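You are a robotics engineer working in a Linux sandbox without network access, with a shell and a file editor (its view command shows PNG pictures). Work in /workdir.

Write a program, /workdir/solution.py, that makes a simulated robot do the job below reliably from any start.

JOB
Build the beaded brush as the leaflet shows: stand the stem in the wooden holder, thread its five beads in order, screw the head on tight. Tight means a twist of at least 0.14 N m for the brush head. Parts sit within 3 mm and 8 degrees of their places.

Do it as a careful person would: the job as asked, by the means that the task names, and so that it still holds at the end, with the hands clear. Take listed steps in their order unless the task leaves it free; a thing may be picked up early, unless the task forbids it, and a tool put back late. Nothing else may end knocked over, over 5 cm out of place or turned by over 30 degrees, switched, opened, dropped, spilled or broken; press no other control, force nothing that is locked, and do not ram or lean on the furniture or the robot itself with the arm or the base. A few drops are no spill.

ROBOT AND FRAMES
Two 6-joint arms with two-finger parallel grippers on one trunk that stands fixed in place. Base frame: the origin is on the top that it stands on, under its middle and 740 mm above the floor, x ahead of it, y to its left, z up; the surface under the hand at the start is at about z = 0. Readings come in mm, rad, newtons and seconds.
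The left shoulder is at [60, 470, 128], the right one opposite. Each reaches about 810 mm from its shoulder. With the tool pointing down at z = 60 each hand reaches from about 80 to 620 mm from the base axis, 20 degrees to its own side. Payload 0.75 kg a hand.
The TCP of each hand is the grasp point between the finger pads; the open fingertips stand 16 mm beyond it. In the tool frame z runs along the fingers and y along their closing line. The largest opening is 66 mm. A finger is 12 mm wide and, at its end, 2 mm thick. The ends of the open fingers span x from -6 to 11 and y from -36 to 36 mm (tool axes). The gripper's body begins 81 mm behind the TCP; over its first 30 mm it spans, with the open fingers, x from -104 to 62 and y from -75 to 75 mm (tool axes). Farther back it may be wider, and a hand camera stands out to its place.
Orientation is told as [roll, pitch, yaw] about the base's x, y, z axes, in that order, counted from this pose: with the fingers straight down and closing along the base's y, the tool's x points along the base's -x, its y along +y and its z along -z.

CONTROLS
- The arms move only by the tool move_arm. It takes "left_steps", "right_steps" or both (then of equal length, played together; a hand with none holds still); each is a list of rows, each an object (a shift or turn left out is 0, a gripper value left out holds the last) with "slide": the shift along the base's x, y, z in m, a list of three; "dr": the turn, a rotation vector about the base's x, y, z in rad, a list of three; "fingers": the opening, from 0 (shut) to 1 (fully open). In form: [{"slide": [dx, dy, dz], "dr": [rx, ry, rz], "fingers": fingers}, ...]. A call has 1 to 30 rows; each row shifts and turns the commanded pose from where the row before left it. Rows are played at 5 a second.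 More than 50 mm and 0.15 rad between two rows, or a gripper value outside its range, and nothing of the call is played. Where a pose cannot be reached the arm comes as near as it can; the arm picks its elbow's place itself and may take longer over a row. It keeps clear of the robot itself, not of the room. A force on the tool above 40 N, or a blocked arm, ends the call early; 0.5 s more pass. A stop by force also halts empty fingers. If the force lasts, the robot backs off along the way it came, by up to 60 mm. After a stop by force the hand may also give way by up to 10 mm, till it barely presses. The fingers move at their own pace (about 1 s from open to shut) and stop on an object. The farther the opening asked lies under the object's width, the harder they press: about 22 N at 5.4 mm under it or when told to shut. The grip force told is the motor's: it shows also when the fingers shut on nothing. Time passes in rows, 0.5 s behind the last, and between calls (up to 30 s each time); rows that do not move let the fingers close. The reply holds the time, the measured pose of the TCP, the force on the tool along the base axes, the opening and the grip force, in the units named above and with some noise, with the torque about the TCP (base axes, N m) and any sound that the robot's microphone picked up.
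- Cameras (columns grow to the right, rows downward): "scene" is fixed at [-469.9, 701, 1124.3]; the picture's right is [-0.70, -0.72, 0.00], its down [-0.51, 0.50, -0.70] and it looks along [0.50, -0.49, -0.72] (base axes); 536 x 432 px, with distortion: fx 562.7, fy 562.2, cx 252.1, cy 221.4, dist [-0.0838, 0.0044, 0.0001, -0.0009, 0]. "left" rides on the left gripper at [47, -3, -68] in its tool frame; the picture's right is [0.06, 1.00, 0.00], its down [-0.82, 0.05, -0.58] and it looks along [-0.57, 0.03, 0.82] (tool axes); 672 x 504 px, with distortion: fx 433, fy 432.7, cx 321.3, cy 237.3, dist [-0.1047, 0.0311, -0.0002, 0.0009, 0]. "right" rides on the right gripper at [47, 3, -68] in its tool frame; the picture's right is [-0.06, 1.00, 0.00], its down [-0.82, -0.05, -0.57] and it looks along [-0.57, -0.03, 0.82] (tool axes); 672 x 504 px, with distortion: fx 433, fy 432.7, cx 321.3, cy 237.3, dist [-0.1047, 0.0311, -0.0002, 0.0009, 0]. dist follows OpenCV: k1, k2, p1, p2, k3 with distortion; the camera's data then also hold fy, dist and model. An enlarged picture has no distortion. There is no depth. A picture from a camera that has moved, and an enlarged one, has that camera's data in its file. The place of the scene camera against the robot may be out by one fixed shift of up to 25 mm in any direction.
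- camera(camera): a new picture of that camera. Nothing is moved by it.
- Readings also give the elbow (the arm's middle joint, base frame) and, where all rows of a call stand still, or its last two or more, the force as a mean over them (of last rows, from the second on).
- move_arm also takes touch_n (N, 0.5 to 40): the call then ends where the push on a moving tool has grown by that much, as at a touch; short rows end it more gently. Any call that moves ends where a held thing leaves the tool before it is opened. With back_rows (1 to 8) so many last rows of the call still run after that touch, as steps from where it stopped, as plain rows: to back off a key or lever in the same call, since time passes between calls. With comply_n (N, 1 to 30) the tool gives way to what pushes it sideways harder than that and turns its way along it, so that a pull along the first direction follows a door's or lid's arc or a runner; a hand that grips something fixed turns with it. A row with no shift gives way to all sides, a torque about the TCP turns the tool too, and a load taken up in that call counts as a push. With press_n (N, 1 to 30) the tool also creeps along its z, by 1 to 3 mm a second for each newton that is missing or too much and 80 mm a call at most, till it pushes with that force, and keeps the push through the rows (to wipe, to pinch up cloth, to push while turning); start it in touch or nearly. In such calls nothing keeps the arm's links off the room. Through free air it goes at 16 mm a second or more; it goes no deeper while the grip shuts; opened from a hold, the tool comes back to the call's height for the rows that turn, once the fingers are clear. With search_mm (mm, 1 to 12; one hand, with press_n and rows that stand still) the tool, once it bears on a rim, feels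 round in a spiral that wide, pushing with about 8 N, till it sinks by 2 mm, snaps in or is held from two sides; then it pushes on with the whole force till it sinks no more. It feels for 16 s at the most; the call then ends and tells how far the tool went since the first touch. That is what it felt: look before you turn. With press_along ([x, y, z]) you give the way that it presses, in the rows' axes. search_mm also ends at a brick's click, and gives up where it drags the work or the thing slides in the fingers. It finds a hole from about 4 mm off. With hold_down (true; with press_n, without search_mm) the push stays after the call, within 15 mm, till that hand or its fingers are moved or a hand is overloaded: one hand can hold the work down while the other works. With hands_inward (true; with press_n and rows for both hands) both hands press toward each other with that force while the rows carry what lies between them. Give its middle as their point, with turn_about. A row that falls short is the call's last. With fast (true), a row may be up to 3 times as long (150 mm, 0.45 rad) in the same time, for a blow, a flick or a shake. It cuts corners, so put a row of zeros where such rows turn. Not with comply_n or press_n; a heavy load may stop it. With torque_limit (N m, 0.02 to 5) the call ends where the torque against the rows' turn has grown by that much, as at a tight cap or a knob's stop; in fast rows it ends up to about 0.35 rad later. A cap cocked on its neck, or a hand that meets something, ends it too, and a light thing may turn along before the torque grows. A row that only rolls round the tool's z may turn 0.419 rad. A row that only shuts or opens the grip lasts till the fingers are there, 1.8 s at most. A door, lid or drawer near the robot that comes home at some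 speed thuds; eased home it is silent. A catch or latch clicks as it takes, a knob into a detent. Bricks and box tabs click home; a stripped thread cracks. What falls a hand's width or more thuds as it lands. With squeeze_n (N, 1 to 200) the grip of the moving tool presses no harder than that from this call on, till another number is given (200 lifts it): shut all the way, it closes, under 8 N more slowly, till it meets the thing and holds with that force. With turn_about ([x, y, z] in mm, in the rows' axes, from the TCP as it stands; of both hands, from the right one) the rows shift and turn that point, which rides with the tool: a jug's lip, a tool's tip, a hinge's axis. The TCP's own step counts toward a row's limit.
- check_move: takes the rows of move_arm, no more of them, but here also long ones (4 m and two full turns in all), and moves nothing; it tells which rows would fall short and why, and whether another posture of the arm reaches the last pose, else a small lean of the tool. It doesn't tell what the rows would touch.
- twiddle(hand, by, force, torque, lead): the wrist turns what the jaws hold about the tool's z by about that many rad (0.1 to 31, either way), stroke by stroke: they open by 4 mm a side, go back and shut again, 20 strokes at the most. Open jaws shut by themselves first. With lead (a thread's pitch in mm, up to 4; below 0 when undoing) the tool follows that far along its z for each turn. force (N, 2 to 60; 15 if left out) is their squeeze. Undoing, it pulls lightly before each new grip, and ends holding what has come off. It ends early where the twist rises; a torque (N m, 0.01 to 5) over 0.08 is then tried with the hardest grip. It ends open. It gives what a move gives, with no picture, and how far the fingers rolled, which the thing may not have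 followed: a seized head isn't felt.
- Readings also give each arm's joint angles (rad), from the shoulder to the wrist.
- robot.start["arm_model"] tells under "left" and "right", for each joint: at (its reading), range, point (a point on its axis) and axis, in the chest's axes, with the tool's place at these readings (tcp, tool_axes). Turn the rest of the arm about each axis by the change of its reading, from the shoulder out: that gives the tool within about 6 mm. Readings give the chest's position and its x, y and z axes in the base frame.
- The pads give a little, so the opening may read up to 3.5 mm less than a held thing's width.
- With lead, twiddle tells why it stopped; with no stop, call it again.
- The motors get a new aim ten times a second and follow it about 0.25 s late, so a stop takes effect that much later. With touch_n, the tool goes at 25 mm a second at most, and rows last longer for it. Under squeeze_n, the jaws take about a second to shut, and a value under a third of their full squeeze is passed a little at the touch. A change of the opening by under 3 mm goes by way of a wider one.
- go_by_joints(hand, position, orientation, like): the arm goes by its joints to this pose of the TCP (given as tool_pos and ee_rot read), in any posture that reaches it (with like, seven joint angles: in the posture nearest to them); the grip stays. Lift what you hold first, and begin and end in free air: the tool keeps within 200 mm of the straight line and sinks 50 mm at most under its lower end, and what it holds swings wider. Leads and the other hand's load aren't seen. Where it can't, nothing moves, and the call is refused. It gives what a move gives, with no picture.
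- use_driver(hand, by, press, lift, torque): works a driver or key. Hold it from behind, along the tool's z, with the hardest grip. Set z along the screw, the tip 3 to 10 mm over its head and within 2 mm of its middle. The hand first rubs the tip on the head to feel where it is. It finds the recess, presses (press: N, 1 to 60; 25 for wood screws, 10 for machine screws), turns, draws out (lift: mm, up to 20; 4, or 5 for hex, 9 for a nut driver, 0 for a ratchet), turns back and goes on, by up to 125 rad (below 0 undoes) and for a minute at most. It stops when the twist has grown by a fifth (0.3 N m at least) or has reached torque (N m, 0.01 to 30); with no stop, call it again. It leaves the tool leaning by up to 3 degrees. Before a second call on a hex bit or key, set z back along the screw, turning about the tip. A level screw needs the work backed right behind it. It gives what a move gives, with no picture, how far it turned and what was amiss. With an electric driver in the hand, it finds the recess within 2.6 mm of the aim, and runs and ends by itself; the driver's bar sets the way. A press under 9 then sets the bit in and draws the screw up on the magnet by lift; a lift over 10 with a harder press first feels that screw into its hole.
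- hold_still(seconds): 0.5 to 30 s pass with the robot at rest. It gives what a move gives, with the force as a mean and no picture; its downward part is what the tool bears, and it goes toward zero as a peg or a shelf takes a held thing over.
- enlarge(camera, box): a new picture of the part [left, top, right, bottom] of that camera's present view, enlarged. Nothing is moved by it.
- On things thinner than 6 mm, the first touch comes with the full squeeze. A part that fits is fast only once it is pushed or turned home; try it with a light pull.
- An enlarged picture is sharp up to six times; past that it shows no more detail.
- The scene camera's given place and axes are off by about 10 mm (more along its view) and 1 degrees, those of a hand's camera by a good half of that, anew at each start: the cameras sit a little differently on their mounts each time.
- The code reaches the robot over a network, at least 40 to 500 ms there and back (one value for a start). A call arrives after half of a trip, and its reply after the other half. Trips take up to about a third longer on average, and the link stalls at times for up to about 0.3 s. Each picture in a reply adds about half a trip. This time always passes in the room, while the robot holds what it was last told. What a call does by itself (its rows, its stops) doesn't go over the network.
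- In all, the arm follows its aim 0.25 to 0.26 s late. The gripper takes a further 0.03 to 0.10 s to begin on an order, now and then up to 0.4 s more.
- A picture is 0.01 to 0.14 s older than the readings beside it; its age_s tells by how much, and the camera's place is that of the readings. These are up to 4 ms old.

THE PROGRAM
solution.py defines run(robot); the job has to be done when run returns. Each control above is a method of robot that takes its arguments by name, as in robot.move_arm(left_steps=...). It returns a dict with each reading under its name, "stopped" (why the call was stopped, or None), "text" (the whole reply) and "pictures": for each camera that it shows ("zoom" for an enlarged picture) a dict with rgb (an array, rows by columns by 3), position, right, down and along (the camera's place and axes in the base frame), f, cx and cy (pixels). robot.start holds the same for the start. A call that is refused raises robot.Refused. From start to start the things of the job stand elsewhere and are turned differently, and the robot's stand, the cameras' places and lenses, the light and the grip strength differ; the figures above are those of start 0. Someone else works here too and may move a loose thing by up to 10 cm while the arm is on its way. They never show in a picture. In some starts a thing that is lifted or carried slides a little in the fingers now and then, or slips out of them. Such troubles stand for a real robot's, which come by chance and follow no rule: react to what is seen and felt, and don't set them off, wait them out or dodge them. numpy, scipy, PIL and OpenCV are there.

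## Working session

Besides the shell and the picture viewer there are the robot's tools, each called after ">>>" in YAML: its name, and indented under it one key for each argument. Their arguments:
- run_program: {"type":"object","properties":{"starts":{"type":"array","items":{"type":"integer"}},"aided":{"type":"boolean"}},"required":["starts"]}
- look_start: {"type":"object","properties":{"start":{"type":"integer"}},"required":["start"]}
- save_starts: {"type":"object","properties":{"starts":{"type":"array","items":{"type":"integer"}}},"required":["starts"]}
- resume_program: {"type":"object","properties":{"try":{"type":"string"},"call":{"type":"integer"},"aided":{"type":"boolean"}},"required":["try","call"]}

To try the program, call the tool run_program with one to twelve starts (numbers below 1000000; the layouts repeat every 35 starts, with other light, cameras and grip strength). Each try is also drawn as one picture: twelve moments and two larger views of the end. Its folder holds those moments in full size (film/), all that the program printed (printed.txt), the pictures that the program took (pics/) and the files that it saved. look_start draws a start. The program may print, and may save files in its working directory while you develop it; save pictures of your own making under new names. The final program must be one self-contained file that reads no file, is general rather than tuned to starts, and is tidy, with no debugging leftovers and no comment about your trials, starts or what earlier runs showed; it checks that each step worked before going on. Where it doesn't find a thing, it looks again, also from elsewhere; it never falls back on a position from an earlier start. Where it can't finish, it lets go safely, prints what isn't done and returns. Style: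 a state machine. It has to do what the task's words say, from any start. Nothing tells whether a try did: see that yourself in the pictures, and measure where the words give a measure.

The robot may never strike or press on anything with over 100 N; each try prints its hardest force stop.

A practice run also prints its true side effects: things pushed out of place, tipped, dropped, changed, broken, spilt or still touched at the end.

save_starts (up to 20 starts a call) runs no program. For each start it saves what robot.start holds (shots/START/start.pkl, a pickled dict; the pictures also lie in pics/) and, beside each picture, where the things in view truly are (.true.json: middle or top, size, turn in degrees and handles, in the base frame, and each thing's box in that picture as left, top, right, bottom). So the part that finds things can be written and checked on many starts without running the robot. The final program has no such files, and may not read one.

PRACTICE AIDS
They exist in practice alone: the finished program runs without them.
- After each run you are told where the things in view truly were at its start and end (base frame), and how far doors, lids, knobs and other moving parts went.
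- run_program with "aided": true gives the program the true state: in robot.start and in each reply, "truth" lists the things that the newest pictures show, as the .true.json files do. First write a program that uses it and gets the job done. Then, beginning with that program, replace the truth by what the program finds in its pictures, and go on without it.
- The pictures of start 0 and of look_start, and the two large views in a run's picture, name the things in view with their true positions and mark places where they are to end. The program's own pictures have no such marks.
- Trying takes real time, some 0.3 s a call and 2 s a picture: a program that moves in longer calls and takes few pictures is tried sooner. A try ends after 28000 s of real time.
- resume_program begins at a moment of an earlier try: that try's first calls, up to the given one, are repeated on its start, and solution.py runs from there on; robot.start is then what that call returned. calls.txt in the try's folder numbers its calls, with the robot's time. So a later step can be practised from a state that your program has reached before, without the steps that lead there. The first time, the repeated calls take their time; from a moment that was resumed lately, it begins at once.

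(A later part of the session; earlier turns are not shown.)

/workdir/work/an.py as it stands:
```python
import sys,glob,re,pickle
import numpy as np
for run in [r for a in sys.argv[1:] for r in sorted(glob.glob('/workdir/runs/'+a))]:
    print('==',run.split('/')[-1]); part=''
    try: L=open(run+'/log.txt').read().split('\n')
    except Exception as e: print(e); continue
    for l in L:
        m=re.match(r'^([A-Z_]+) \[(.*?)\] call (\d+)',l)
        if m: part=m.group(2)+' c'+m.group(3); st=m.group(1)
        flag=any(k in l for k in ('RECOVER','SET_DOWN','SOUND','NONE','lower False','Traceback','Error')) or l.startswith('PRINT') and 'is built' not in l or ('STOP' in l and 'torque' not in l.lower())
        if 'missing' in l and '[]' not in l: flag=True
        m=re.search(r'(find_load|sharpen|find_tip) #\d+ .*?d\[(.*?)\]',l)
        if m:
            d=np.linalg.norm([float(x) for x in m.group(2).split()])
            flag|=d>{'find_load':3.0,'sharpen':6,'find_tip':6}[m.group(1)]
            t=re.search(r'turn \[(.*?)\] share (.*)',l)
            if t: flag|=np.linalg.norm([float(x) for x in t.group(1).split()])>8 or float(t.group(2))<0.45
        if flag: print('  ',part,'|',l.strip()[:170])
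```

```bash
cd /workdir && cat src/d_view.py src/e_fit.py
```

```text
# --------------------------------------------------------------------------
# Cameras and pictures
# --------------------------------------------------------------------------

class Rig:
    """What turns one arm's joint readings into true poses of its tool and camera.

    errors: six joint offsets, the shift of the arm's base and the turn of the camera on its mount.
    fingertips: the point between the fingertips, in the camera's frame.
    """

    SPREAD = np.array([0.03] * 3 + [0.06] * 3 + [6.0] * 3 + [0.01] * 3)

    def __init__(self, hand, start):
        self.hand = hand
        self.lens = start["pictures"][hand]
        tool = Pose(np.array(start["arm_model"][hand]["tool_axes"]).T, start[hand + "_tool_pos"])
        self.told_mount = tool.inverse() @ self.told_camera(self.lens)
        self.errors = np.zeros(12)
        self.fingertips = self.told_mount.local(FINGERTIPS)
        self.gains = np.ones(3)

    @staticmethod
    def told_camera(picture):
        axes = np.column_stack([picture["right"], picture["down"], picture["along"]])
        return Pose(Rotation.from_matrix(axes).as_matrix(), picture["position"])

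    def mount(self, errors=None):
        R = turn((self.errors if errors is None else errors)[9:]) @ self.told_mount.R
        return Pose(R, FINGERTIPS - R @ self.fingertips)

    def tool(self, q):
        R, p = forward(self.hand, q + self.errors[:6])[:2]
        return Pose(R, p + self.errors[6:9])

    def joints(self, pose):
        """The readings at which the tool truly has this pose."""
        return inverse(self.hand, pose.moved(-self.errors[6:9])) - self.errors[:6]

    def cameras(self, q, errors):
        """Axes and places of the camera for many readings at once."""
        R, p = forward(self.hand, q + errors[:6])[:2]
        mount = self.mount(errors)
        return R @ mount.R, p + errors[6:9] + R @ mount.p

    def balance(self, views):
        """Set the colour gains so that the table's colour comes out as (1, 1, 1)."""
        table = np.array([150, 0, 0]) + grid((150, 6), (400, 6), (0, 1))
        rgb = np.concatenate([sample(cv2.blur(view.rgb, (5, 5)), view.project(table[view.sees(table)]))
                              for view in views])
        rgb = rgb[rgb.min(1) > 40].astype(float)
        chroma = np.log(rgb[:, [0, 2]] / rgb[:, 1:2])
        centre = np.median(chroma, 0)
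        for radius in (0.2, 0.1, 0.06, 0.06):
            centre = np.median(chroma[norm(chroma - centre, axis=1) < radius], 0)
        level = np.median(rgb[norm(chroma - centre, axis=1) < 0.06, 1])
        self.gains = 1 / (level * np.exp([centre[0], 0, centre[1]]))


def ramp(x, zero, one):
    return np.clip((x - zero) / (one - zero), 0, 1)


# Warmth, green tint and brightness, from red, green and blue.
OPPONENTS = np.array([[1, 0, -1], [-0.5, 1, -0.5], [0.3, 0.5, 0.2]], np.float32)

# How well a pixel fits a colour, from the logarithms of these three against the table's.
COLOURS = {
    "teal": lambda w, t, b: ramp(t, 0.1, 0.25) * ramp(w, -0.05, -0.2),
    "purple": lambda w, t, b: ramp(t, -0.12, -0.28) * ramp(w + 0.2 * t, 0.15, 0.05),
    "pink": lambda w, t, b: ramp(t, -0.12, -0.25) * ramp(w + 0.2 * t, 0.1, 0.25) * ramp(b, -1.6, -1.2),
    "gold": lambda w, t, b: ramp(t - 0.165 * w, -0.02, 0.02) * ramp(w, 0.45, 0.75),
    "orange": lambda w, t, b: ramp(w, 1.05, 1.3) * ramp(t - 0.17 * w, 0, -0.04) * ramp(t, 0.03, 0.08),
    "wood": lambda w, t, b: ramp(w, 0.4, 0.55) * ramp(abs(t - 0.11 * w), 0.07, 0.04) * ramp(b, -1.1, -0.8),
    "brown": lambda w, t, b: ramp(w, 0.3, 0.55) * ramp(t - 0.04 * w, 0.01, -0.02) * ramp(t, -0.2, -0.12),
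    "pale": lambda w, t, b: (ramp(w + 0.25 * b.clip(0, 0.5), 0.14, 0.24) * ramp(w, 0.62, 0.5)
                             * ramp(abs(t), 0.1, 0.06) * ramp(b, -0.7, -0.3)),
    "dark": lambda w, t, b: ramp(b, -0.25, -0.6) * ramp(w, 0.05, 0.15) * ramp(w, 0.7, 0.5),
    "steel": lambda w, t, b: (ramp(w, 0.08, 0.18) * ramp(w, 0.58, 0.46) * ramp(abs(t - 0.01), 0.09, 0.05)
                              * ramp(b, -1.1, -0.7)),
    "table": lambda w, t, b: ramp(abs(w), 0.17, 0.1) * ramp(abs(t), 0.09, 0.05) * ramp(b, -1.2, -0.9),
}


def sample(image, uv):
    """Bilinear values of an image at the pixels uv[..., 2]; 0 outside."""
    flat = np.asarray(uv, np.float32).reshape(-1, 2)
    flat = np.clip(np.pad(flat, ((0, 256 - len(flat) % 256), (0, 0))), -9, 9999).reshape(-1, 256, 2)
    values = cv2.remap(image, flat, None, cv2.INTER_LINEAR).reshape((-1,) + image.shape[2:])
    return values[:uv.size // 2].reshape(uv.shape[:-1] + image.shape[2:])


class View:
    """A picture of a hand's camera, free of distortion, with the arm's readings."""

    MARGIN = 20

    def __init__(self, rig, picture, opening):
        self.rig, self.opening = rig, opening
        self.q = inverse(rig.hand, rig.told_camera(picture) @ rig.told_mount.inverse())
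        self.f = picture["f"]
        self.centre = np.array([picture["cx"], picture["cy"]], float)
        self.rgb = np.asarray(picture["rgb"], np.uint8)
        self.frame = np.ones(self.rgb.shape[:2], np.float32)
        if "dist" in picture:
            lens = np.array([[self.f, 0, self.centre[0]], [0, picture["fy"], self.centre[1]], [0, 0, 1]])
            self.centre += self.MARGIN
            ideal = np.array([[self.f, 0, self.centre[0]], [0, self.f, self.centre[1]], [0, 0, 1]])
            size = tuple(n + 2 * self.MARGIN for n in self.rgb.shape[1::-1])
            maps = cv2.initUndistortRectifyMap(lens, np.array(picture["dist"], float), None, ideal, size,
                                               cv2.CV_32FC1)
            self.rgb = cv2.remap(self.rgb, *maps, cv2.INTER_CUBIC, borderMode=cv2.BORDER_REPLICATE)
            self.frame = cv2.remap(self.frame, *maps, cv2.INTER_NEAREST)
        self.frame = cv2.erode(self.frame, np.ones((7, 7)), borderValue=0)
        self.maps = {}
        self.place()

    def place(self, tool=None):
        """Take the poses of the tool and the camera from the rig as it is now, or from a given tool."""
        self.tool = tool or self.rig.tool(self.q)
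        self.camera = self.tool @ self.rig.mount()
        self.fingers = [solid.at(self.tool @ side) for side in finger_places(self.opening)
                        for solid in (FINGER, KNUCKLE)]
        return self

    @cached_property
    def image(self):
        return cv2.GaussianBlur(self.rgb.astype(np.float32), (0, 0), 0.8) * self.rig.gains.astype(np.float32)

    @cached_property
    def colours(self):
        colours = cv2.transform(np.log(self.image + 0.04), OPPONENTS)
        coarse = colours[::8, ::8].reshape(-1, 3)
        table = coarse[COLOURS["table"](*coarse.T) > 0.5]
        if len(table) > 200:
            colours[..., 2] -= np.clip(np.median(table[:, 2]), -0.4, 0.4)
        return colours

    def likeness(self, colour):
        if colour not in self.maps:
            self.maps[colour] = COLOURS[colour](*cv2.split(self.colours)).astype(np.float32) * self.frame
        return self.maps[colour]

    def project(self, points):
        local = self.camera.local(points)
        return self.centre + self.f * local[..., :2] / np.maximum(local[..., 2:], 1.0)

    def rays(self, uv):
        xy = (np.asarray(uv, float) - self.centre) / self.f
        return unit(np.concatenate([xy, np.ones(xy.shape[:-1] + (1,))], -1)) @ self.camera.R.T

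    def on_level(self, uv, z):
        """Where the rays through these pixels meet the height z."""
        eye, rays = self.camera.p, self.rays(uv)
        return eye + rays * ((z - eye[2]) / np.minimum(rays[..., 2:], -0.02))

    def scale(self, points):
        """Pixels per mm at some points."""
        return self.f / np.maximum(self.camera.local(points)[..., 2], 1.0)

    def sees(self, points, blockers=()):
        """Which points lie in the picture, and neither behind a finger nor behind a blocker."""
        seen = sample(self.frame, self.project(points)) > 0.99
        for solid in [*self.fingers, *blockers]:
            if seen.any():
                seen[seen] = ~solid.hides(self.camera.p, points[seen], 0.6)
        return seen

    def across(self, points, tangents):
        """The pixels of some edge points, and the directions across the edges there."""
        uv = self.project(points)
        return uv, unit(self.project(points + 0.01 * tangents) - uv)[..., ::-1] * [1, -1]

    def contrast(self, points, tangents, width):
        """How clearly (0 to 1) the colours differ on the two sides of some edge points."""
        uv, normals = self.across(points, tangents)
        step = sample(self.colours, uv + width * normals) - sample(self.colours, uv - width * normals)
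        step = norm(step * [1.2, 2.0, 1.0], axis=-1)
        return step / (step + 0.25)

    def edginess(self, uv, steps):
        """How much more (-1 to 1) the colours change over some steps about these pixels than square to them."""
        across, along = (norm((sample(self.colours, uv + way) - sample(self.colours, uv - way)) * [2, 3, 1], axis=-1)
                         for way in (steps, steps[..., ::-1] * [1, -1]))
        return (across - along) / (across + along + 0.1)

    def find_edges(self, uv, normals, reach):
        """How far along the normals the clearest edge lies, within reach pixels, and how clear it is."""
        offsets = np.arange(-np.ceil(reach) - 1, np.ceil(reach) + 1.1, 0.5)
        lines = uv[:, None] + offsets[:, None] * normals[:, None]
        aside = normals[:, None, ::-1] * [1.5, -1.5]
        profile = sum(sample(self.image, lines + k * aside) for k in (-1, 0, 1)) / 3
        slope = norm((profile[:, 2:] - profile[:, :-2]) @ OPPONENTS.T * [1.2, 2.0, 1.0], axis=-1)
        slope /= profile.mean((1, 2))[:, None] + 0.15
        offsets, rows = offsets[1:-1], np.arange(len(uv))
        peak = (slope[:, 1:-1] >= slope[:, :-2]) & (slope[:, 1:-1] > slope[:, 2:])
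        best = (peak * slope[:, 1:-1] * np.exp(-0.7 * (offsets[1:-1] / reach) ** 2)).argmax(1) + 1
        before, top, after = (slope[rows, best + k] for k in (-1, 0, 1))
        fine = np.clip(0.25 * (after - before) / np.maximum(2 * top - before - after, 1e-6), -0.25, 0.25)
        return offsets[best] + fine, top / (top + 0.03) * peak[rows, best - 1]
# --------------------------------------------------------------------------
# Fitting shapes to pictures
# --------------------------------------------------------------------------

def shown_edges(view, shape, pose, blockers=(), above=-np.inf, count=80):
    """The edge points of a shape that a view shows, with their tangents, in the base frame."""
    points, tangents = shape.edges(pose.local(view.camera.p), count)
    points, tangents = pose.place(points), tangents @ pose.R.T
    seen = view.sees(points, blockers) & (points[:, 2] > above)
    return points[seen], tangents[seen]


def grid(*axes):
    """All points of a grid, from (reach, step) for each axis."""
    marks = [np.arange(-int(reach / step), int(reach / step) + 1) * step for reach, step in axes]
    return np.stack(np.meshgrid(*marks, indexing="ij"), -1).reshape(-1, len(axes))


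def best_by_edges(views, shape, pose, shifts, width=0.4, **limits):
    """The pose with the one of these shifts at which its edges show best; and their score, up to 1."""
    total, count = np.zeros(len(shifts)), 12
    for view in views:
        points, tangents = shown_edges(view, shape, pose, count=48, **limits)
        if len(points):
            reach = max(1.3, width * view.scale(pose.p))
            total += view.contrast(points + shifts[:, None], tangents, reach).sum(1)
            count += len(points)
    return pose.moved(shifts[total.argmax()] * (total.max() > 0)), total.max() / count


def best_of(fits, count=1):
    """The best of some pairs (pose, score)."""
    return sorted(fits, key=lambda fit: -fit[1])[:count]


def cube(reach, step):
    return grid(*[(reach, step)] * 3)


def refine(views, shape, pose, spread, reaches=(1.2, 0.8, 0.5, 0.35), **limits):
    """Move a pose till the shape's edges lie on those in the views.

    spread says how far it may be expected to go: three shifts and three turns in the base frame.
    Returns the pose and the share of its edges that were found.
    """
    first, weights, share = pose, 1 / np.square(np.maximum(spread, 1e-6)), 0.0
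    for reach in reaches:
        rows, gaps, clear, noise = [], [], [], []
        for view in views:
            points, tangents = shown_edges(view, shape, pose, **limits)
            if len(points) < 5:
                continue
            uv, normals = view.across(points, tangents)
            scale = view.scale(points)
            offsets, clearness = view.find_edges(uv, normals, max(2.0, reach * scale.mean()))
            depthwise = -(normals * (uv - view.centre)).sum(1) / view.f
            across = np.column_stack([normals, depthwise]) @ view.camera.R.T
            rows.append(np.hstack([across, np.cross(points - pose.p, across)]))
            gaps.append(offsets / scale)
            clear.append(clearness)
            noise.append(np.hypot(0.6 / scale, 0.25 * reach))
        if not rows:
            return pose, 0.0
        rows, gaps, clear, noise = (np.concatenate(x) for x in (rows, gaps, clear, noise))
        gone, step = np.r_[pose.p - first.p, turn_vector(pose.R @ first.R.T)], np.zeros(6)
        for tolerance in (4.0, 2.5, 1.5, 1.5):
            trust = clear / (1 + ((gaps - rows @ step) / (tolerance * noise)) ** 2) ** 2
            weighted = rows.T * (0.2 * trust / noise ** 2)
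            step = np.linalg.solve(weighted @ rows + np.diag(weights), weighted @ gaps - weights * gone)
        pose, share = Pose(turn(step[3:]) @ pose.R, pose.p + step[:3]), trust.mean()
    return pose, share


def made_to_agree(views, shape, pose, blockers):
    """Copies of views, each with its camera shifted a little so that it shows the shape at this pose."""
    copies = []
    for view in views:
        shifts = grid((2, 0.25), (2, 0.25)) @ turn_onto(UP, unit(pose.p - view.camera.p))[:, :2].T
        own = best_by_edges([view], shape, pose, shifts, blockers=blockers)[0]
        copies.append(copy.copy(view))
        copies[-1].camera = view.camera.moved(pose.p - own.p)
    return copies


def bore_shades(views, shape, pose):
    """How much darker a bead's bore is than the face round it, in the views that look into it but not through."""
    shades = []
    for view in views:
        eye = pose.local(view.camera.p)
        mouth = np.sign(eye[2]) * (shape.high - 0.4)
        if shape.bore and 0.28 < abs(unit(eye - mouth * UP)[2]) < 0.93:
            bore, face = sample(view.colours, view.project(pose.place(rings([(1.3, mouth), (4.2, mouth)], 12))))[..., 2]
            shades.append(np.clip(np.median(face) - bore.mean(), -0.5, 1.5))
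    return shades


def blobs(view, colour):
    """Middles and areas of the patches of a colour, and how much paper lies round each."""
    mask = cv2.morphologyEx(np.uint8(view.likeness(colour) > 0.5), cv2.MORPH_CLOSE, np.ones((3, 3)))
    mask = cv2.morphologyEx(mask, cv2.MORPH_OPEN, np.ones((3, 3)))
    found = []
    for contour in cv2.findContours(mask, cv2.RETR_CCOMP, cv2.CHAIN_APPROX_SIMPLE)[0]:
        hull = cv2.convexHull(contour)
        moments = cv2.moments(hull)
        if moments["m00"] > 25 and cv2.contourArea(contour, oriented=True) < 0:
            middle = np.array([moments["m10"], moments["m01"]]) / moments["m00"]
            around = middle + 1.8 * np.sqrt(moments["m00"] / np.pi) * rings([(1, 0)], 24)[0, :, :2]
            found.append((middle, moments["m00"], sample(view.likeness("pale"), around).mean()))
    return found


def sightings(view, colour, height, area, sizes=(0.25, 2.0)):
    """Pixels and places of the patches that could be a thing of about this area (mm2) at this height."""
    found = []
    for middle, pixels, paper in blobs(view, colour):
        place = view.on_level(middle, height)
        slant = view.rays(middle) @ view.camera.axis
        size = pixels * slant / view.scale(place) ** 2 / area
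        if sizes[0] < size < sizes[1] and paper < 0.65 and on_table(place):
            found.append((middle, place))
    return found


def on_table(place):
    return -130 < place[0] < 680 and abs(place[1]) < 560


def colour_match(views, shape, axes, places, blockers=(), doubt=0.3):
    """For many poses of a shape: how well (up to 1) all its colours show in the views.

    doubt counts as so many views against each pose, which weighs down those that are seen little.
    """
    fit, shown = np.zeros((2, len(shape.skin), len(places)))
    for view in views:
        ends = places + 0.7 * shape.high * axes[:, :, 2]
        rows = np.nonzero(view.sees(places, blockers) | view.sees(ends, blockers))[0]
        if not len(rows):
            continue
        R, p = axes[rows].transpose(0, 2, 1), places[rows, None]
        for i, (colour, skin) in enumerate(shape.skin.items()):
            points = skin[:, 0] @ R + p
            facing = ((skin[:, 1] @ R) * unit(view.camera.p - points)).sum(-1)
            weight = facing * (facing > 0.25)
            weight /= weight.sum(1, keepdims=True) + 1e-9
            weight[weight > 0] *= view.sees(points[weight > 0], blockers)
            likeness = sample(view.likeness(colour), view.project(points))
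            if len(shape.skin) == 1:
                ring = rings([(1.3 * np.hypot(shape.radius, 0.5 * shape.high), 0)], 16)[0] @ view.camera.R.T
                likeness -= sample(view.likeness(colour), view.project(p + ring)).mean(1, keepdims=True)
            fit[i, rows] += (weight * likeness).sum(1)
            shown[i, rows] += weight.sum(1)
    return np.exp(np.log((fit / (shown + doubt)).clip(0.01)).mean(0))


def find_fingertips(views):
    """Measure where the camera sits against the fingertips, which show alike in all these views."""
    view = copy.copy(views[0])
    view.image = np.mean([each.image for each in views], 0)
    view.colours = cv2.transform(np.log(view.image + 0.04), OPPONENTS)
    view.fingers = []
    edges = finger_edges(view.opening)
    pose = view.tool
    for reach, step in ((21, 1.4), (2, 0.4)):
        pose = best_by_edges([view], edges, pose, cube(reach, step), width=step)[0]
    pose, share = refine([view], edges, pose, [3] * 3 + [0.01] * 3)
    if share > 0.4:
        view.rig.fingertips = view.camera.local(pose.place(FINGERTIPS))
    return share > 0.4


def adjust(rigs, marks):
    """Find the rigs' errors from marks seen in many views.

    marks: {name: (place, heights that it may have, [(view, pixel), ...])}. Returns their places.
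    """
    names = list(marks)
    seen = [(i, view, uv) for i, name in enumerate(names) for view, uv in marks[name][2]]
    groups = []
    for rig in rigs:
        own = [(i, view.q, (uv - view.centre) / view.f) for i, view, uv in seen if view.rig is rig]
        groups.append([np.array(column) for column in zip(*own)])

    def misses(x):
        places, out = x[24:].reshape(-1, 3), []
        for rig, errors, group in zip(rigs, x[:24].reshape(2, 12), groups):
            if group:
                R, p = rig.cameras(group[1], errors)
                local = np.einsum("nji,nj->ni", R, places[group[0]] - p)
                out.append(((local[:, :2] / local[:, 2:] - group[2]) / 0.0015).ravel())
        heights = [min(abs(place[2] - z) for z in marks[name][1]) for name, place in zip(names, places)]
        return np.concatenate([*out, np.array(heights) / 0.7])

    def residuals(x, tolerance):
        miss = misses(x)
        return np.r_[np.sign(miss) * tolerance * np.sqrt(np.log1p((miss / tolerance) ** 2)), x[:24] / spread[:24]]

    x = np.concatenate([rig.errors for rig in rigs] + [marks[name][0] for name in names])
    spread = np.r_[Rig.SPREAD, Rig.SPREAD, np.full(3 * len(names), 10.0)]
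    for tolerance in (30, 6, 1.5):
        x = least_squares(residuals, x, x_scale=spread, args=(tolerance,), max_nfev=30, ftol=1e-4).x
    for rig, errors in zip(rigs, x[:24].reshape(2, 12)):
        rig.errors = errors
    return dict(zip(names, x[24:].reshape(-1, 3)))
```

```bash
cd /workdir && cat src/f_world.py
```

```text
# --------------------------------------------------------------------------
# What is on the table
# --------------------------------------------------------------------------

def first_marks(views):
    """The things of a colour of their own, found in the views of rigs that are still far off."""
    marks = {}
    for name, area in (("teal bead", 330), ("purple bead", 330), ("pink bead", 380), ("orange bead", 330),
                       ("holder", 3800)):
        colour, height = next(iter(SHAPES[name].skin)), SHAPES[name].high
        seen = [(view, uv, place) for view in views
                for uv, place in sightings(view, colour, height, area, sizes=(0.6, 1.5))]
        if seen:
            places = np.array([place for _, _, place in seen])
            near = norm(places[:, None] - places, axis=2) < 60
            group = np.nonzero(near[near.sum(1).argmax()])[0]
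            if len(group) > 1:
                marks[name] = np.median(places[group], 0), (height, height + 10), [seen[i][:2] for i in group]
    return marks


def flat(x, y, yaw, z=0.0):
    return Pose(about(2, yaw), [x, y, z])


def best_flat_pose(views, colour, points, weights, start, stages, blockers=()):
    """The place and yaw at which points of weight 1 show a colour and those of weight -1 the table.

    stages: (reach, step) of the shifts and (reach, step) of the yaw, from coarse to fine.
    """
    best = np.array(start, float)
    for shift, yaw in stages:
        poses = best + grid(shift, shift, yaw)
        places = points @ about(2, poses[:, 2]).transpose(0, 2, 1) + poses[:, None] * [1, 1, 0]
        score, shown = np.zeros(len(poses)), np.ones(len(poses))
        for view in views:
            free = view.frame.copy()
            for solid in [*view.fingers, *blockers]:
                if view.camera.local(solid.corners)[:, 2].min() > 1:
                    cv2.fillConvexPoly(free, cv2.convexHull(view.project(solid.corners).astype(np.int32)), 0)
            signs = cv2.blur((view.likeness(colour) - view.likeness("table")) * free, (5, 5))
            values = sample(signs, view.project(places)) * weights
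            score += np.where(values < 0, 2 * values, values).sum(1)
            shown += abs(values).sum(1)
        best = poses[score.argmax()]
    return flat(*best), (score / shown)[score.argmax()]


def find_leaflet(views):
    row = np.linspace(PANEL[0] + [0, 4, 0], PANEL[1] - [0, 4, 0], 9)
    rise = np.array([0.02, 0.08, 0.16, 0.3, 0.5, 0.75])[:, None, None] * (PANEL[3] - PANEL[0])
    paper = (row + rise).reshape(-1, 3)
    table = np.vstack([row - [7, 0, 0], (PANEL[:2] * [1, 1.025, 1] + rise[:3]).reshape(-1, 3)])
    points, weights = np.vstack([paper, table]), np.r_[np.ones(len(paper)), -1.5 * np.ones(len(table))]
    stages = [((300, 30), (0.6, 0.2)), ((48, 8), (0.2, 0.05)), ((10, 2), (0.045, 0.015))]
    pose, score = best_flat_pose(views, "pale", points, weights, (470, 0, 0), stages)
    return pose if score > 0.5 else None


def ground_map(views, colour, height, blockers, step=5):
    """The places on the table, and how well all views agree on a colour there at some height."""
    xs, ys = np.arange(-100, 620, step), np.arange(-480, 480, step)
    places = np.stack(np.meshgrid(xs, ys, [height], indexing="ij"), -1)[:, :, 0].astype(float)
    total, count = np.zeros(places.shape[:2]), np.full(places.shape[:2], 0.3)
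    for view in views:
        seen = view.sees(places, blockers)
        total += seen * sample(view.likeness(colour), view.project(places))
        count += seen
    return places, total / count


def find_boards(views, blockers):
    """The poses of the two wooden boards, by their sizes; a board that is not seen is left out."""
    places, wood = ground_map(views, "wood", 14, blockers)
    boards = {}
    for name, (length, width, height) in BOARDS.items():
        half, best = np.array([length, width]), (0, None)
        for yaw in np.arange(0, np.pi, np.pi / 18):
            inside = np.all(abs(grid((120, 5), (120, 5)) @ about(2, yaw)[:2, :2]) < half, 1).reshape(49, 49)
            cover = cv2.filter2D(wood, -1, inside / inside.sum(), borderType=cv2.BORDER_CONSTANT)
            if cover.max() > best[0]:
                best = cover.max(), (*places.reshape(-1, 3)[cover.argmax(), :2], yaw)
        if best[0] < 0.3:
            continue
        rim = Wire(loop(rectangle((-length, length), (-width, width), height))).edges(None, 40)[0]
        outward = np.where(abs(rim[:, :2]) > half - 0.01, np.sign(rim[:, :2]), 0) @ np.eye(2, 3)
        points = np.vstack([rim - 4 * outward, rim + 4 * outward - height * UP])
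        stages = [((12, 3), (0.15, 0.05)), ((3, 1), (0.045, 0.015))]
        boards[name] = best_flat_pose(views, "wood", points, np.repeat([1, -1], len(rim)), best[1], stages,
                                      blockers)[0]
        wood[np.all(abs(boards[name].local(places)[..., :2]) < half + 8, -1)] = 0
    return boards


def attitudes(tilts, spins=(0.0,), steps=24):
    """Axes that lean by each tilt towards all sides, each turned about itself by each spin."""
    return np.array([about(2, way) @ about(1, tilt) @ about(2, spin) for tilt in tilts for spin in spins
                     for way in (np.arange(steps) * 2 * np.pi / steps if tilt else [0.0])])


def ways_to_rest(name):
    """How a thing may rest: the colour and area of a patch on it, how far along its axis that patch
    lies from its middle, how high it is, and the thing's possible axes."""
    upright, lying = attitudes([0]), attitudes([np.pi / 2])
    if name == "head":
        return [("pale", 600, 22, 56.5, upright), ("pale", 500, 22, 15, lying),
                ("pale", 500, 22, 25, attitudes([1.35]))]
    if name == "stem":
        return [("brown", 450, 6, 24, upright), ("brown", 600, 0, 10, lying)]
    return [(next(iter(SHAPES[name].skin)), 3800 if name == "holder" else 350, 0, SHAPES[name].high, upright)]


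def centre_by_colour(views, shape, pose, blockers, reach, doubt=0.3):
    """Shift a pose by up to about reach to where the shape's colours show best; also gives the score."""
    for step in (reach / 2, reach / 5):
        places = pose.p + cube(2.1 * step, step)
        scores = colour_match(views, shape, np.repeat(pose.R[None], len(places), 0), places, blockers, doubt)
        pose = Pose(pose.R, places[scores.argmax()])
    return pose, scores.max()


def levelled(pose):
    """The same round thing, its frame turned about its axis till the y axis lies level."""
    x, y, z = pose.axis
    return Pose(about(2, np.arctan2(y, x)) @ about(1, np.arccos(np.clip(z, -1, 1))), pose.p)


def study(name, views, rough, blockers):
    """The exact pose of a thing in close views, whichever way it rests near a rough pose."""
    shape = SHAPES[name]
    spins = np.arange(0, shape.period, np.pi / 12) if shape.period else [0.0]
    groups = [(attitudes([0], spins), 8)]
    if "bead" in name:
        groups += [(attitudes(tilts, spins), 4) for tilts in ([np.pi / 2], [0.3, 0.55], [0.8, 1.05, 1.3])]
    elif rough.axis[2] < 0.95 and name == "stem":
        groups = [(attitudes([tilt], spins[::2], 42), 6) for tilt in (1.35, 1.6, 1.8, 2.0)]
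    elif rough.axis[2] < 0.95:
        groups = [([about(2, way) @ rough.R @ about(1, tilt) for way in np.arange(-3, 4) * 0.1
                    for tilt in np.arange(-2, 3) * 0.12], 6)]
    fits = []
    for group, reach in groups:
        coarse = [best_by_edges(views, shape, Pose(R, rough.p), cube(reach, 2), 1.3, blockers=blockers) for R in group]
        for pose, _ in best_of(coarse, 3):
            standing = pose.axis[2] > 0.999
            pose = best_by_edges(views, shape, pose, cube(2, 1), 0.7, blockers=blockers)[0]
            agreed = made_to_agree(views, shape, pose, blockers) if shape.bore else views
            pose, share = refine(agreed, shape, pose, [2, 2, 2, *[0.01 if standing else 0.15] * 2, 0.15],
                                 (2.0, 1.2, 1.2, 0.8, 0.5, 0.35), blockers=blockers)
            fits.append((pose, share + 0.03 * standing + 0.2 * sum(bore_shades(agreed, shape, pose)) / len(views)))
    pose = best_of(fits)[0][0]
    return pose if shape.period else levelled(pose)


def shows(name, views, pose, blockers):
    """Whether a thing with this pose shows in two views at least, by its edges and by its colours."""
    shape, likeness, showing = SHAPES[name], [], set()
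    for view in views:
        for colour, skin in shape.skin.items():
            points, normals = pose.place(skin[:, 0]), skin[:, 1] @ pose.R.T
            seen = ((normals * unit(view.camera.p - points)).sum(1) > 0.4) & view.sees(points, blockers)
            if seen.sum() > 5:
                likeness += list(sample(view.likeness(colour), view.project(points[seen])))
                showing.add(view)
    edges = best_by_edges(views, shape, pose, cube(0, 1), 0.5, blockers=blockers)[1]
    return len(showing) > 1 and np.mean(likeness) > 0.3 and edges > 0.36


def sharpen(name, views, pose, blockers, reach):
    """Measure the pose of a thing anew, which is known to within reach; None if it is not there."""
    shape, tilt = SHAPES[name], 0.01 if pose.axis[2] > 0.998 else 0.08
    pose = best_by_edges(views, shape, pose, cube(reach, 1), 0.7, blockers=blockers)[0]
    pose = refine(views, shape, pose, [2, 2, 2, tilt, tilt, 0.08], blockers=blockers)[0]
    return pose if shows(name, views, pose, blockers) else None


def find_load(name, views, hold):
    """The pose of a held part in the tool's frame, which may have slid; and its share of edges."""
    shape = SHAPES[name]
    swings = [Pose(about(1, angle), PAD - about(1, angle) @ PAD) @ hold for angle in np.arange(-0.6, 0.61, 0.06)]
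    slid = best_of(best_by_edges(views, shape, pose, grid((8, 0.8), (0, 1), (8, 0.8)), 0.5) for pose in swings)[0][0]
    fits = [refine(views, shape, pose, [2, 0.5, 2, 0.06, 0.1, 0.06]) for pose in (hold, slid)]
    pose, share = fits[0] if fits[0][1] > fits[1][1] - 0.03 else fits[1]
    if min(bore_shades(views, shape, pose), default=1) < 0.2:
        pose = refine(views, shape, study(name, views, pose, []) @ FLIP, [2, 0.5, 2, 0.06, 0.1, 0.06])[0]
    return pose, share


def tip_rays(view, place, reach):
    """The directions near a place in which a view shows the rod's threaded end best, with their scores."""
    across = turn_onto(UP, unit(place - view.camera.p))[:, :2].T
    places = place + grid((reach, 0.2), (reach, 0.2)) @ across
    shifts = (view.project(places) - view.project(place))[:, None]
    points, tangents = TIP.edges(view.camera.p - place, 48)
    uv, normals = view.across(place + points, tangents)
    inside = view.project(place - 3.1 * UP + grid((1, 0.5), (1, 0.5), (2.4, 1.2))[::2])
    scores = (view.edginess(uv + shifts, normals * 0.25 * view.scale(place)).mean(1)
              * sample(view.likeness("steel"), inside + shifts).mean(1))
    rays = []
    for _ in range(4):
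        away = norm(places - places[scores.argmax()], axis=1)
        tip = np.average(places, 0, (away < 0.7) * (scores - 0.8 * scores.max()).clip(1e-9))
        if view.sees(tip[None])[0]:
            rays.append((unit(tip - view.camera.p), scores.max()))
        scores[away < 1.0] = 0
    return rays


def find_tip(views, place, reach):
    """Where the rod ends, within reach of a place; None if it is not there."""
    eyes, fits = np.array([view.camera.p for view in views]), [(None, 0.3)]
    for rays in product(*(tip_rays(view, place, reach) for view in views)):
        directions, scores = map(np.array, zip(*rays))
        tip, miss = closest_point(eyes, directions)
        if norm(tip - place) < 1.3 * reach and miss < 1.0:
            fits.append((tip, (scores.min() + scores.mean()) / 2 - 0.05 * miss - 0.008 * norm(tip - place)))
    return best_of(fits)[0][0]


class World:
    """The poses of the things on the table, as far as they are known."""

    LOOSE = ("head", "stem", "pink bead", "teal bead", "purple bead", "orange bead", "gold bead", "white bead",
             "black bead")

    def __init__(self):
        self.poses = {}

    def solids(self, without=()):
        things = [(name, pose) for name, pose in self.poses.items() if name not in without]
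        things += [("arm", flat(*SHOULDER[hand][:2], 0)) for hand in HANDS]
        return [solid.at(pose) for name, pose in things for solid in BODIES[name]]

    def blockers(self, without=()):
        """The larger solids, which may hide a thing from a camera."""
        return [solid.at(pose.moved(-2 * UP)) for name, pose in self.poses.items() if name not in without
                for solid in BODIES[name][:3 if name == "trunk" else 1]]

    def level(self, place):
        """The height of what a loose thing would stand on at a place."""
        for name in ("holder", *BOARDS):
            if name in self.poses:
                body = BODIES[name][0].at(self.poses[name])
                if body.distance(np.array([[*place[:2], body.middle[2]]]))[0] < 0:
                    return body.corners[:, 2].max()
        return 0.0

    def put(self, name, pose):
        """Note a pose, set down on what the thing rests on."""
        level = 0.0 if name == "holder" else self.level(pose.p)
        levels = HOLE_FLOOR if name == "stem" and level == BOARDS["stem board"][2] else 0.0, level
        rise = min(np.array(levels) - SHAPES[name].lowest(pose), key=abs)
        self.poses[name] = pose.moved(rise * UP) if abs(rise) < 9 else pose

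    def guesses(self, name, views):
        """Poses (axes and places) that a thing could have, by the patches of colour in the views."""
        axes, places = [np.zeros((0, 3, 3))], [np.zeros((0, 3))]
        for colour, area, offset, height, turns in ways_to_rest(name):
            found = []
            for view in views:
                for pixel, place in sightings(view, colour, height, area):
                    place = view.on_level(pixel, height + self.level(view.on_level(pixel, height + 10)))
                    if all(norm(place - other) > 2.5 for other in found):
                        found.append(place)
                        axes.append(turns)
                        places.append(place - offset * turns[:, :, 2])
        return np.concatenate(axes), np.concatenate(places)

    def candidates(self, name, views):
        """Rough poses that a thing may have by the colours in some views, the likeliest first."""
        shape, blockers, doubt = SHAPES[name], self.blockers([name]), 0.2 + 0.08 * len(views)
        poses = [self.poses[name]] if name in self.poses else []
        if name == "stem" and "stem board" in self.poses:
            poses += [self.poses["stem board"] @ flat(x, 0, 0, HOLE_FLOOR - shape.low) for x in (-30, 30)]
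        axes, places = self.guesses(name, views)
        free = np.all([solid.distance(places) > 0 for solid in blockers], 0)
        axes, places = axes[free], places[free]
        scores = colour_match(views, shape, axes, places, blockers, doubt)
        for _ in range(3):
            if scores.max(initial=0) > 0.05:
                poses.append(Pose(axes[scores.argmax()], places[scores.argmax()]))
                scores[norm(places - poses[-1].p, axis=1) < 15] = 0
        fits = best_of([centre_by_colour(views, shape, pose, blockers, 4.0, doubt) for pose in poses], 3)
        return [pose for pose, score in fits if score > 0.2]

    def recognise(self, name, views):
        """The exact pose of a thing in close views, where it was or nearby; None if it does not show."""
        blockers = self.blockers([name])
        for rough in [self.poses[name], *self.candidates(name, views)]:
            pose = study(name, views, rough, blockers)
            if shows(name, views, pose, blockers):
                return pose
        return None

    def take_stock(self, views, fitted):
        """Find all things but the fitted parts in the views of a survey."""
        loose = [name for name in self.LOOSE if name not in fitted]
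        for name in loose + list(BOARDS):
            self.poses.pop(name, None)
        self.poses["trunk"] = refine(views, SHAPES["trunk"], flat(0, 0, 0, 20), [4, 4, 0, 0, 0, 0], (5, 3, 2))[0]
        leaflet = find_leaflet(views)
        if leaflet:
            self.poses["leaflet"] = leaflet
        self.poses.update(find_boards(views, self.blockers()))
        for name in ["holder"] * ("holder" not in self.poses) + loose:
            for pose in self.candidates(name, views)[:1]:
                self.put(name, pose)
```

```bash
cd /workdir && ls runs | tail -12; python3 work/an.py '026*' | cut -c1-200; cat work/moves.py; cat work/rec.py
```

```text
025_start38
025_start40
025_start41
025_start42
025_start43
026_start44
026_start45
026_start47
026_start48
026_start49
026_start50
027_start44
== 026_start44
   stem right c0 | Traceback (most recent call last):
   stem right c0 | TypeError: unsupported operand type(s) for +: 'NoneType' and 'float'
== 026_start45
   white bead right c220 | find_load #27 d[ 0.  -0.  -0.1] turn [23.  -0.  55.4] share 0.66
   pink bead right c289 | lower False 12:1.1/1 11:1.2/4 7:0.7/2 4:0.4/4 2:0.6/5 1:0.3/1 -1:0.6/4 -2:0.8/4 -5:0.4/6 -7:0.9/5 -10:0.6/4 -16:0.4/5 -23:0.3/5 -31:0.6/5 -36:0.4/5 -44:0.4/5 -50:1.2/6 -5
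   pink bead right c289 | find_load #36 d[ 0.9 -0.   2.3] turn [34.5 -0.9 83. ] share 0.66
   purple bead right c422 | find_load #54 d[ 0.5  0.  -0.5] turn [  5.  -20.8  22.8] share 0.70
   head right c473 | find_load #59 d[-0.2 -0.1 -1.1] turn [-0.1 -0.3  0.1] share 0.37
   head right c473 | find_load #60 d[ 1.8 -0.   5.2] turn [0.8 0.3 0.2] share 0.50
== 026_start47
   stem right c89 | find_load #8 d[0.6 0.1 0.9] turn [-0.4  3.2  0.5] share 0.43
   stem right c89 | lower False 14:1.4/4 8:1.6/2 6:0.4/2 5:1.4/4 2:0.4/4 -0:1.2/0 -1:1.0/4 -1:1.0/14
   stem right c89 | PRINT stem: it did not go in
   stem right c111 | lower False 16:1.6/1 12:1.3/5 7:0.6/5 4:0.6/5 2:0.4/5 -0:1.3/5 -1:0.7/8 -1:0.7/10 -2:0.7/15
   stem right c111 | PRINT stem: it did not go in
   stem right c133 | lower False 16:2.4/3 11:0.8/5 4:1.2/4 4:1.8/4 2:0.7/4 -0:0.5/5 -2:1.0/6 -2:1.1/7 -2:1.2/10 -2:1.2/7 -2:1.4/9 -2:1.3/10 -2:1.1/10 -9:1.9/2 -11:2.4/13
   stem right c133 | find_load #19 d[-0.7  0.  -1.1] turn [ 0.2 -7.6  0.3] share 0.32
   white bead right c261 | find_load #37 d[ 0.1 -0.  -0.4] turn [ 6.9 -0.3 16.1] share 0.63
   pink bead left c335 | find_load #46 d[0. 0. 0.] turn [-16.8  -0.  -24.8] share 0.63
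   gold bead left c390 | STOP stopped in row 1 (left hand): the force on the tool passed its limit at 46 N (the readings are from after the
   purple bead right c472 | find_load #64 d[ 0. -0.  0.] turn [ -45.4    0.9 -113.7] share 0.71
   head left c526 | find_load #69 d[-1.6  0.1 -0.9] turn [-0.1 -0.2  0.1] share 0.43
   head left c535 | find_load #72 d[ 0.   0.  -0.1] turn [-0.1 -0.1 -0.2] share 0.43
   head left c535 | lower False 27:1.0/-8 23:0.8/5 14:0.8/6 7:0.7/6 2:0.8/5 -3:0.3/5 -4:1.1/4 -5:0.6/4 -3:1.0/-7 -3:1.2/-8 -5:0.5/-7 -5:1.2/10 -5:1.4/8 -5:0.8/6 -6:0.5/12
== 026_start48
   stem right c82 | sharpen #7 holder d[-0.7 -2.3 -5.5] tilt 0 edges 0.63
   stem right c86 | find_load #9 d[ 0.2 -0.  -0.1] turn [ 0.2  0.8 -0.1] share 0.44
   teal bead right c144 | find_tip #16 d[ 4.4  0.3 -6.6]
   teal bead right c148 | lower False 12:1.8/0 5:0.5/-0 5:0.9/-1 6:1.4/-1 5:0.8/-2 4:1.0/5 2:0.4/6 2:1.2/8 2:1.2/12
   teal bead right c148 | PRINT teal bead: it did not go in
   teal bead right c171 | lower False 19:0.4/-4 16:0.7/4 9:0.7/4 6:0.3/4 5:0.7/1 2:0.6/2 1:1.1/8 0:1.2/12
   teal bead right c171 | PRINT teal bead: it did not go in
   teal bead right c191 | find_load #28 d[ 0.3 -0.  -0.3] turn [ 91.7   1.5 138.5] share 0.58
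   white bead right c242 | sharpen #32 white bead d[-6.9 -0.1 -7. ] tilt 0 edges 0.48
   white bead right c257 | find_load #33 d[ 1.9  0.1 -3. ] turn [-0.5 -1.   0.4] share 0.58
   white bead right c266 | lower False 11:1.0/1 7:0.8/3 6:0.5/1 6:0.4/-3 6:0.6/-2 5:0.4/-1 3:0.3/5 1:1.1/5 1:1.4/6 1:1.7/12
   white bead right c266 | PRINT white bead: it did not go in
   white bead right c288 | lower False 12:0.2/2 6:0.8/1 6:0.8/2 6:0.5/1 6:0.4/-1 6:1.2/-2 5:0.9/-0 3:0.6/-2 2:1.9/6 2:1.7/8 2:1.8/14
   white bead right c288 | PRINT white bead: it did not go in
   white bead right c311 | lower False 18:0.2/3 13:0.4/5 8:0.9/4 4:0.9/4 2:0.8/4 -1:0.7/5 -3:1.9/-0 -4:0.6/3 -6:0.8/5 -8:1.0/1 -10:0.7/4 -17:0.8/4 -24:0.5/5 -31:0.2/5 -38:0.2/5 -43:0.4/5 -50:1.1/5 
   white bead right c311 | find_load #47 d[ 0.4 -0.3  0.4] turn [ 12.6 -44.8  59.4] share 0.57
   pink bead right c381 | lower False 13:0.6/1 9:0.1/2 8:0.8/4 8:0.4/3 6:0.9/-1 5:0.3/4 2:1.1/4 -0:0.6/5 -2:1.0/5 -5:0.7/4 -7:0.8/6 -8:0.6/6 -11:0.6/5 -18:0.8/4 -24:0.8/5 -31:0.7/5 -38:0.2/5 -45:0
   pink bead right c381 | find_load #56 d[-0. -0.  0.] turn [11.8  0.6 27.6] share 0.66
   gold bead left c454 | find_tip #63 d[ 2.7 -0.7 -5.6]
   purple bead left c499 | sharpen #69 purple bead d[ 0.4 -0.5 -6.4] tilt 1 edges 0.61
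   head right c574 | find_load #79 d[ 1.3  0.  -3.9] turn [-0.5 -1.1  0.2] share 0.37
   head right c582 | lower False 13:1.8/3 6:1.1/3 4:1.2/4 2:1.3/3 1:0.2/0 -1:0.5/5 -2:1.0/4 -4:1.0/5 -5:1.0/9 -5:1.0/12
   head right c582 | find_load #83 d[-0.1  0.  -0. ] turn [-0.   0.5 -0.1] share 0.44
== 026_start49
   stem right c97 | find_load #11 d[-0.1  0.  -0.3] turn [ 0.2 -2.1 -0.1] share 0.41
   white bead right c211 | sharpen #24 white bead d[ 0.3  0.3 -6.3] tilt 0 edges 0.61
   white bead right c233 | find_load #29 d[ 1.1  0.1 -1.3] turn [  -1.    18.1 -164.2] share 0.60
   pink bead left c300 | find_load #38 d[ 0. -0.  0.] turn [12.2  0.2 27.4] share 0.61
   gold bead right c352 | sharpen #42 gold bead d[-0.5  0.5 -6.2] tilt 1 edges 0.74
   gold bead right c374 | find_load #47 d[-0.1 -0.  -0. ] turn [ 1.7  1.6 -0.7] share 0.44
   purple bead right c418 | sharpen #51 purple bead d[ 0.4  1.  -6.4] tilt 0 edges 0.73
   purple bead right c442 | find_load #56 d[ 0.1  0.  -0.1] turn [ 57.9   1.9 139.6] share 0.64
   head left c499 | find_load #61 d[-1.   0.1 -1.3] turn [-0.2 -2.7 -0. ] share 0.38
   head left c499 | find_load #62 d[-1.   0.1  1.1] turn [ 0.5  2.6 -0.1] share 0.43
   head left c508 | find_load #64 d[-0.  0.  0.] turn [ 0.2 -0.1  0.1] share 0.41
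== 026_start50
   stem right c87 | lower False 17:0.8/0 12:0.2/5 6:0.3/1 4:0.8/3 3:1.5/4 -0:0.6/2 -1:0.4/2 -2:1.3/12
   stem right c87 | PRINT stem: it did not go in
   stem right c109 | find_load #13 d[ 0.  0. -0.] turn [ 0.  -0.2 -0. ] share 0.43
   stem right c109 | lower False 11:1.4/-2 11:0.5/4 6:0.3/3 5:0.1/3 4:0.7/4 1:0.2/4 -0:0.5/4 -1:0.9/6 -1:1.0/10 -1:1.2/14
   stem right c109 | PRINT stem: it did not go in
   stem right c123 | find_load #16 d[-0.  -0.   0.1] turn [0.1 0.1 0. ] share 0.44
   stem right c132 | lower False 15:1.7/3 11:0.1/4 5:0.1/5 4:0.2/4 2:0.7/5 -0:0.6/4 -1:0.8/6 -1:1.5/6 -1:1.5/6 -1:1.4/7 -2:1.3/6 -2:1.3/8 -2:1.1/9 -2:1.0/9 -2:1.0/12
   stem right c132 | PRINT stem: it did not go in
   stem right c160 | find_load #24 d[ 0.1 -0.  -0. ] turn [0.1 0.3 0.1] share 0.43
   teal bead right c225 | find_load #33 d[ 0.3 -0.  -0.3] turn [17.5  0.5 24.2] share 0.61
   pink bead left c368 | find_load #51 d[ 0. -0. -0.] turn [-11.6   0.5 -27.6] share 0.69
from S import *
def moves(run,upto=10**9,thr=3):
    D=load(R_(run),False); last=truth(D['start']); 
    for i,(n,k,r) in enumerate(D['calls'][:upto]):
        if n=='move_arm':
            pos=r; 
            s=[l for l in r['text'].split('\n') if 'sound' in l or 'heard' in l]
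            if s: print(i,s)
        if r['pictures'] and 'truth' in r:
            for a,t in truth(r).items():
                if a in last and (norm(np.array(t['centre'])-last[a]['centre'])>thr or abs(t.get('tilt',0)-last[a].get('tilt',0))>8):
                    yield i,a,last[a],t,pos
                last[a]=t
if __name__=='__main__':
    for i,a,p,t,pos in moves(sys.argv[1],int(sys.argv[2])):
        print(i,'t %.0f'%pos['time_s'],a,p['centre'],p.get('tilt'),'->',t['centre'],t.get('tilt'),'R',np.round(pos['right_tool_pos']),'L',np.round(pos['left_tool_pos']))
"""dev only: records every call; rgb stays in the run's pics folder"""
import pickle, glob, os, cv2
class Rec:
    def __init__(s,robot):
        s._r=robot; s.start=robot.start; s.Refused=robot.Refused; s.calls=[]
    def __getattr__(s,name):
        def call(**k):
            r=getattr(s._r,name)(**k)
            d=dict(r); d['pictures']={c:{a:b for a,b in p.items() if a!='rgb'} for c,p in r.get('pictures',{}).items()}
            s.calls.append((name,k,d)); return r
        return call
    def save(s,**extra): pickle.dump(dict(start=s.start,calls=s.calls,**extra),open('rec.pkl','wb'))
def load(run,rgb=True):
    D=pickle.load(open(run+'/rec.pkl','rb'))
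    files=sorted((f for f in glob.glob(run+'/pics/*.png') if not os.path.basename(f).startswith('000_')),key=lambda f:int(os.path.basename(f).split('_')[0]))
    i=0
    for name,k,r in D['calls']:
        for c,p in r['pictures'].items():
            p['file']=files[i]; i+=1
            if rgb: p['rgb']=cv2.imread(p['file'])[...,::-1].copy()
    return D
```

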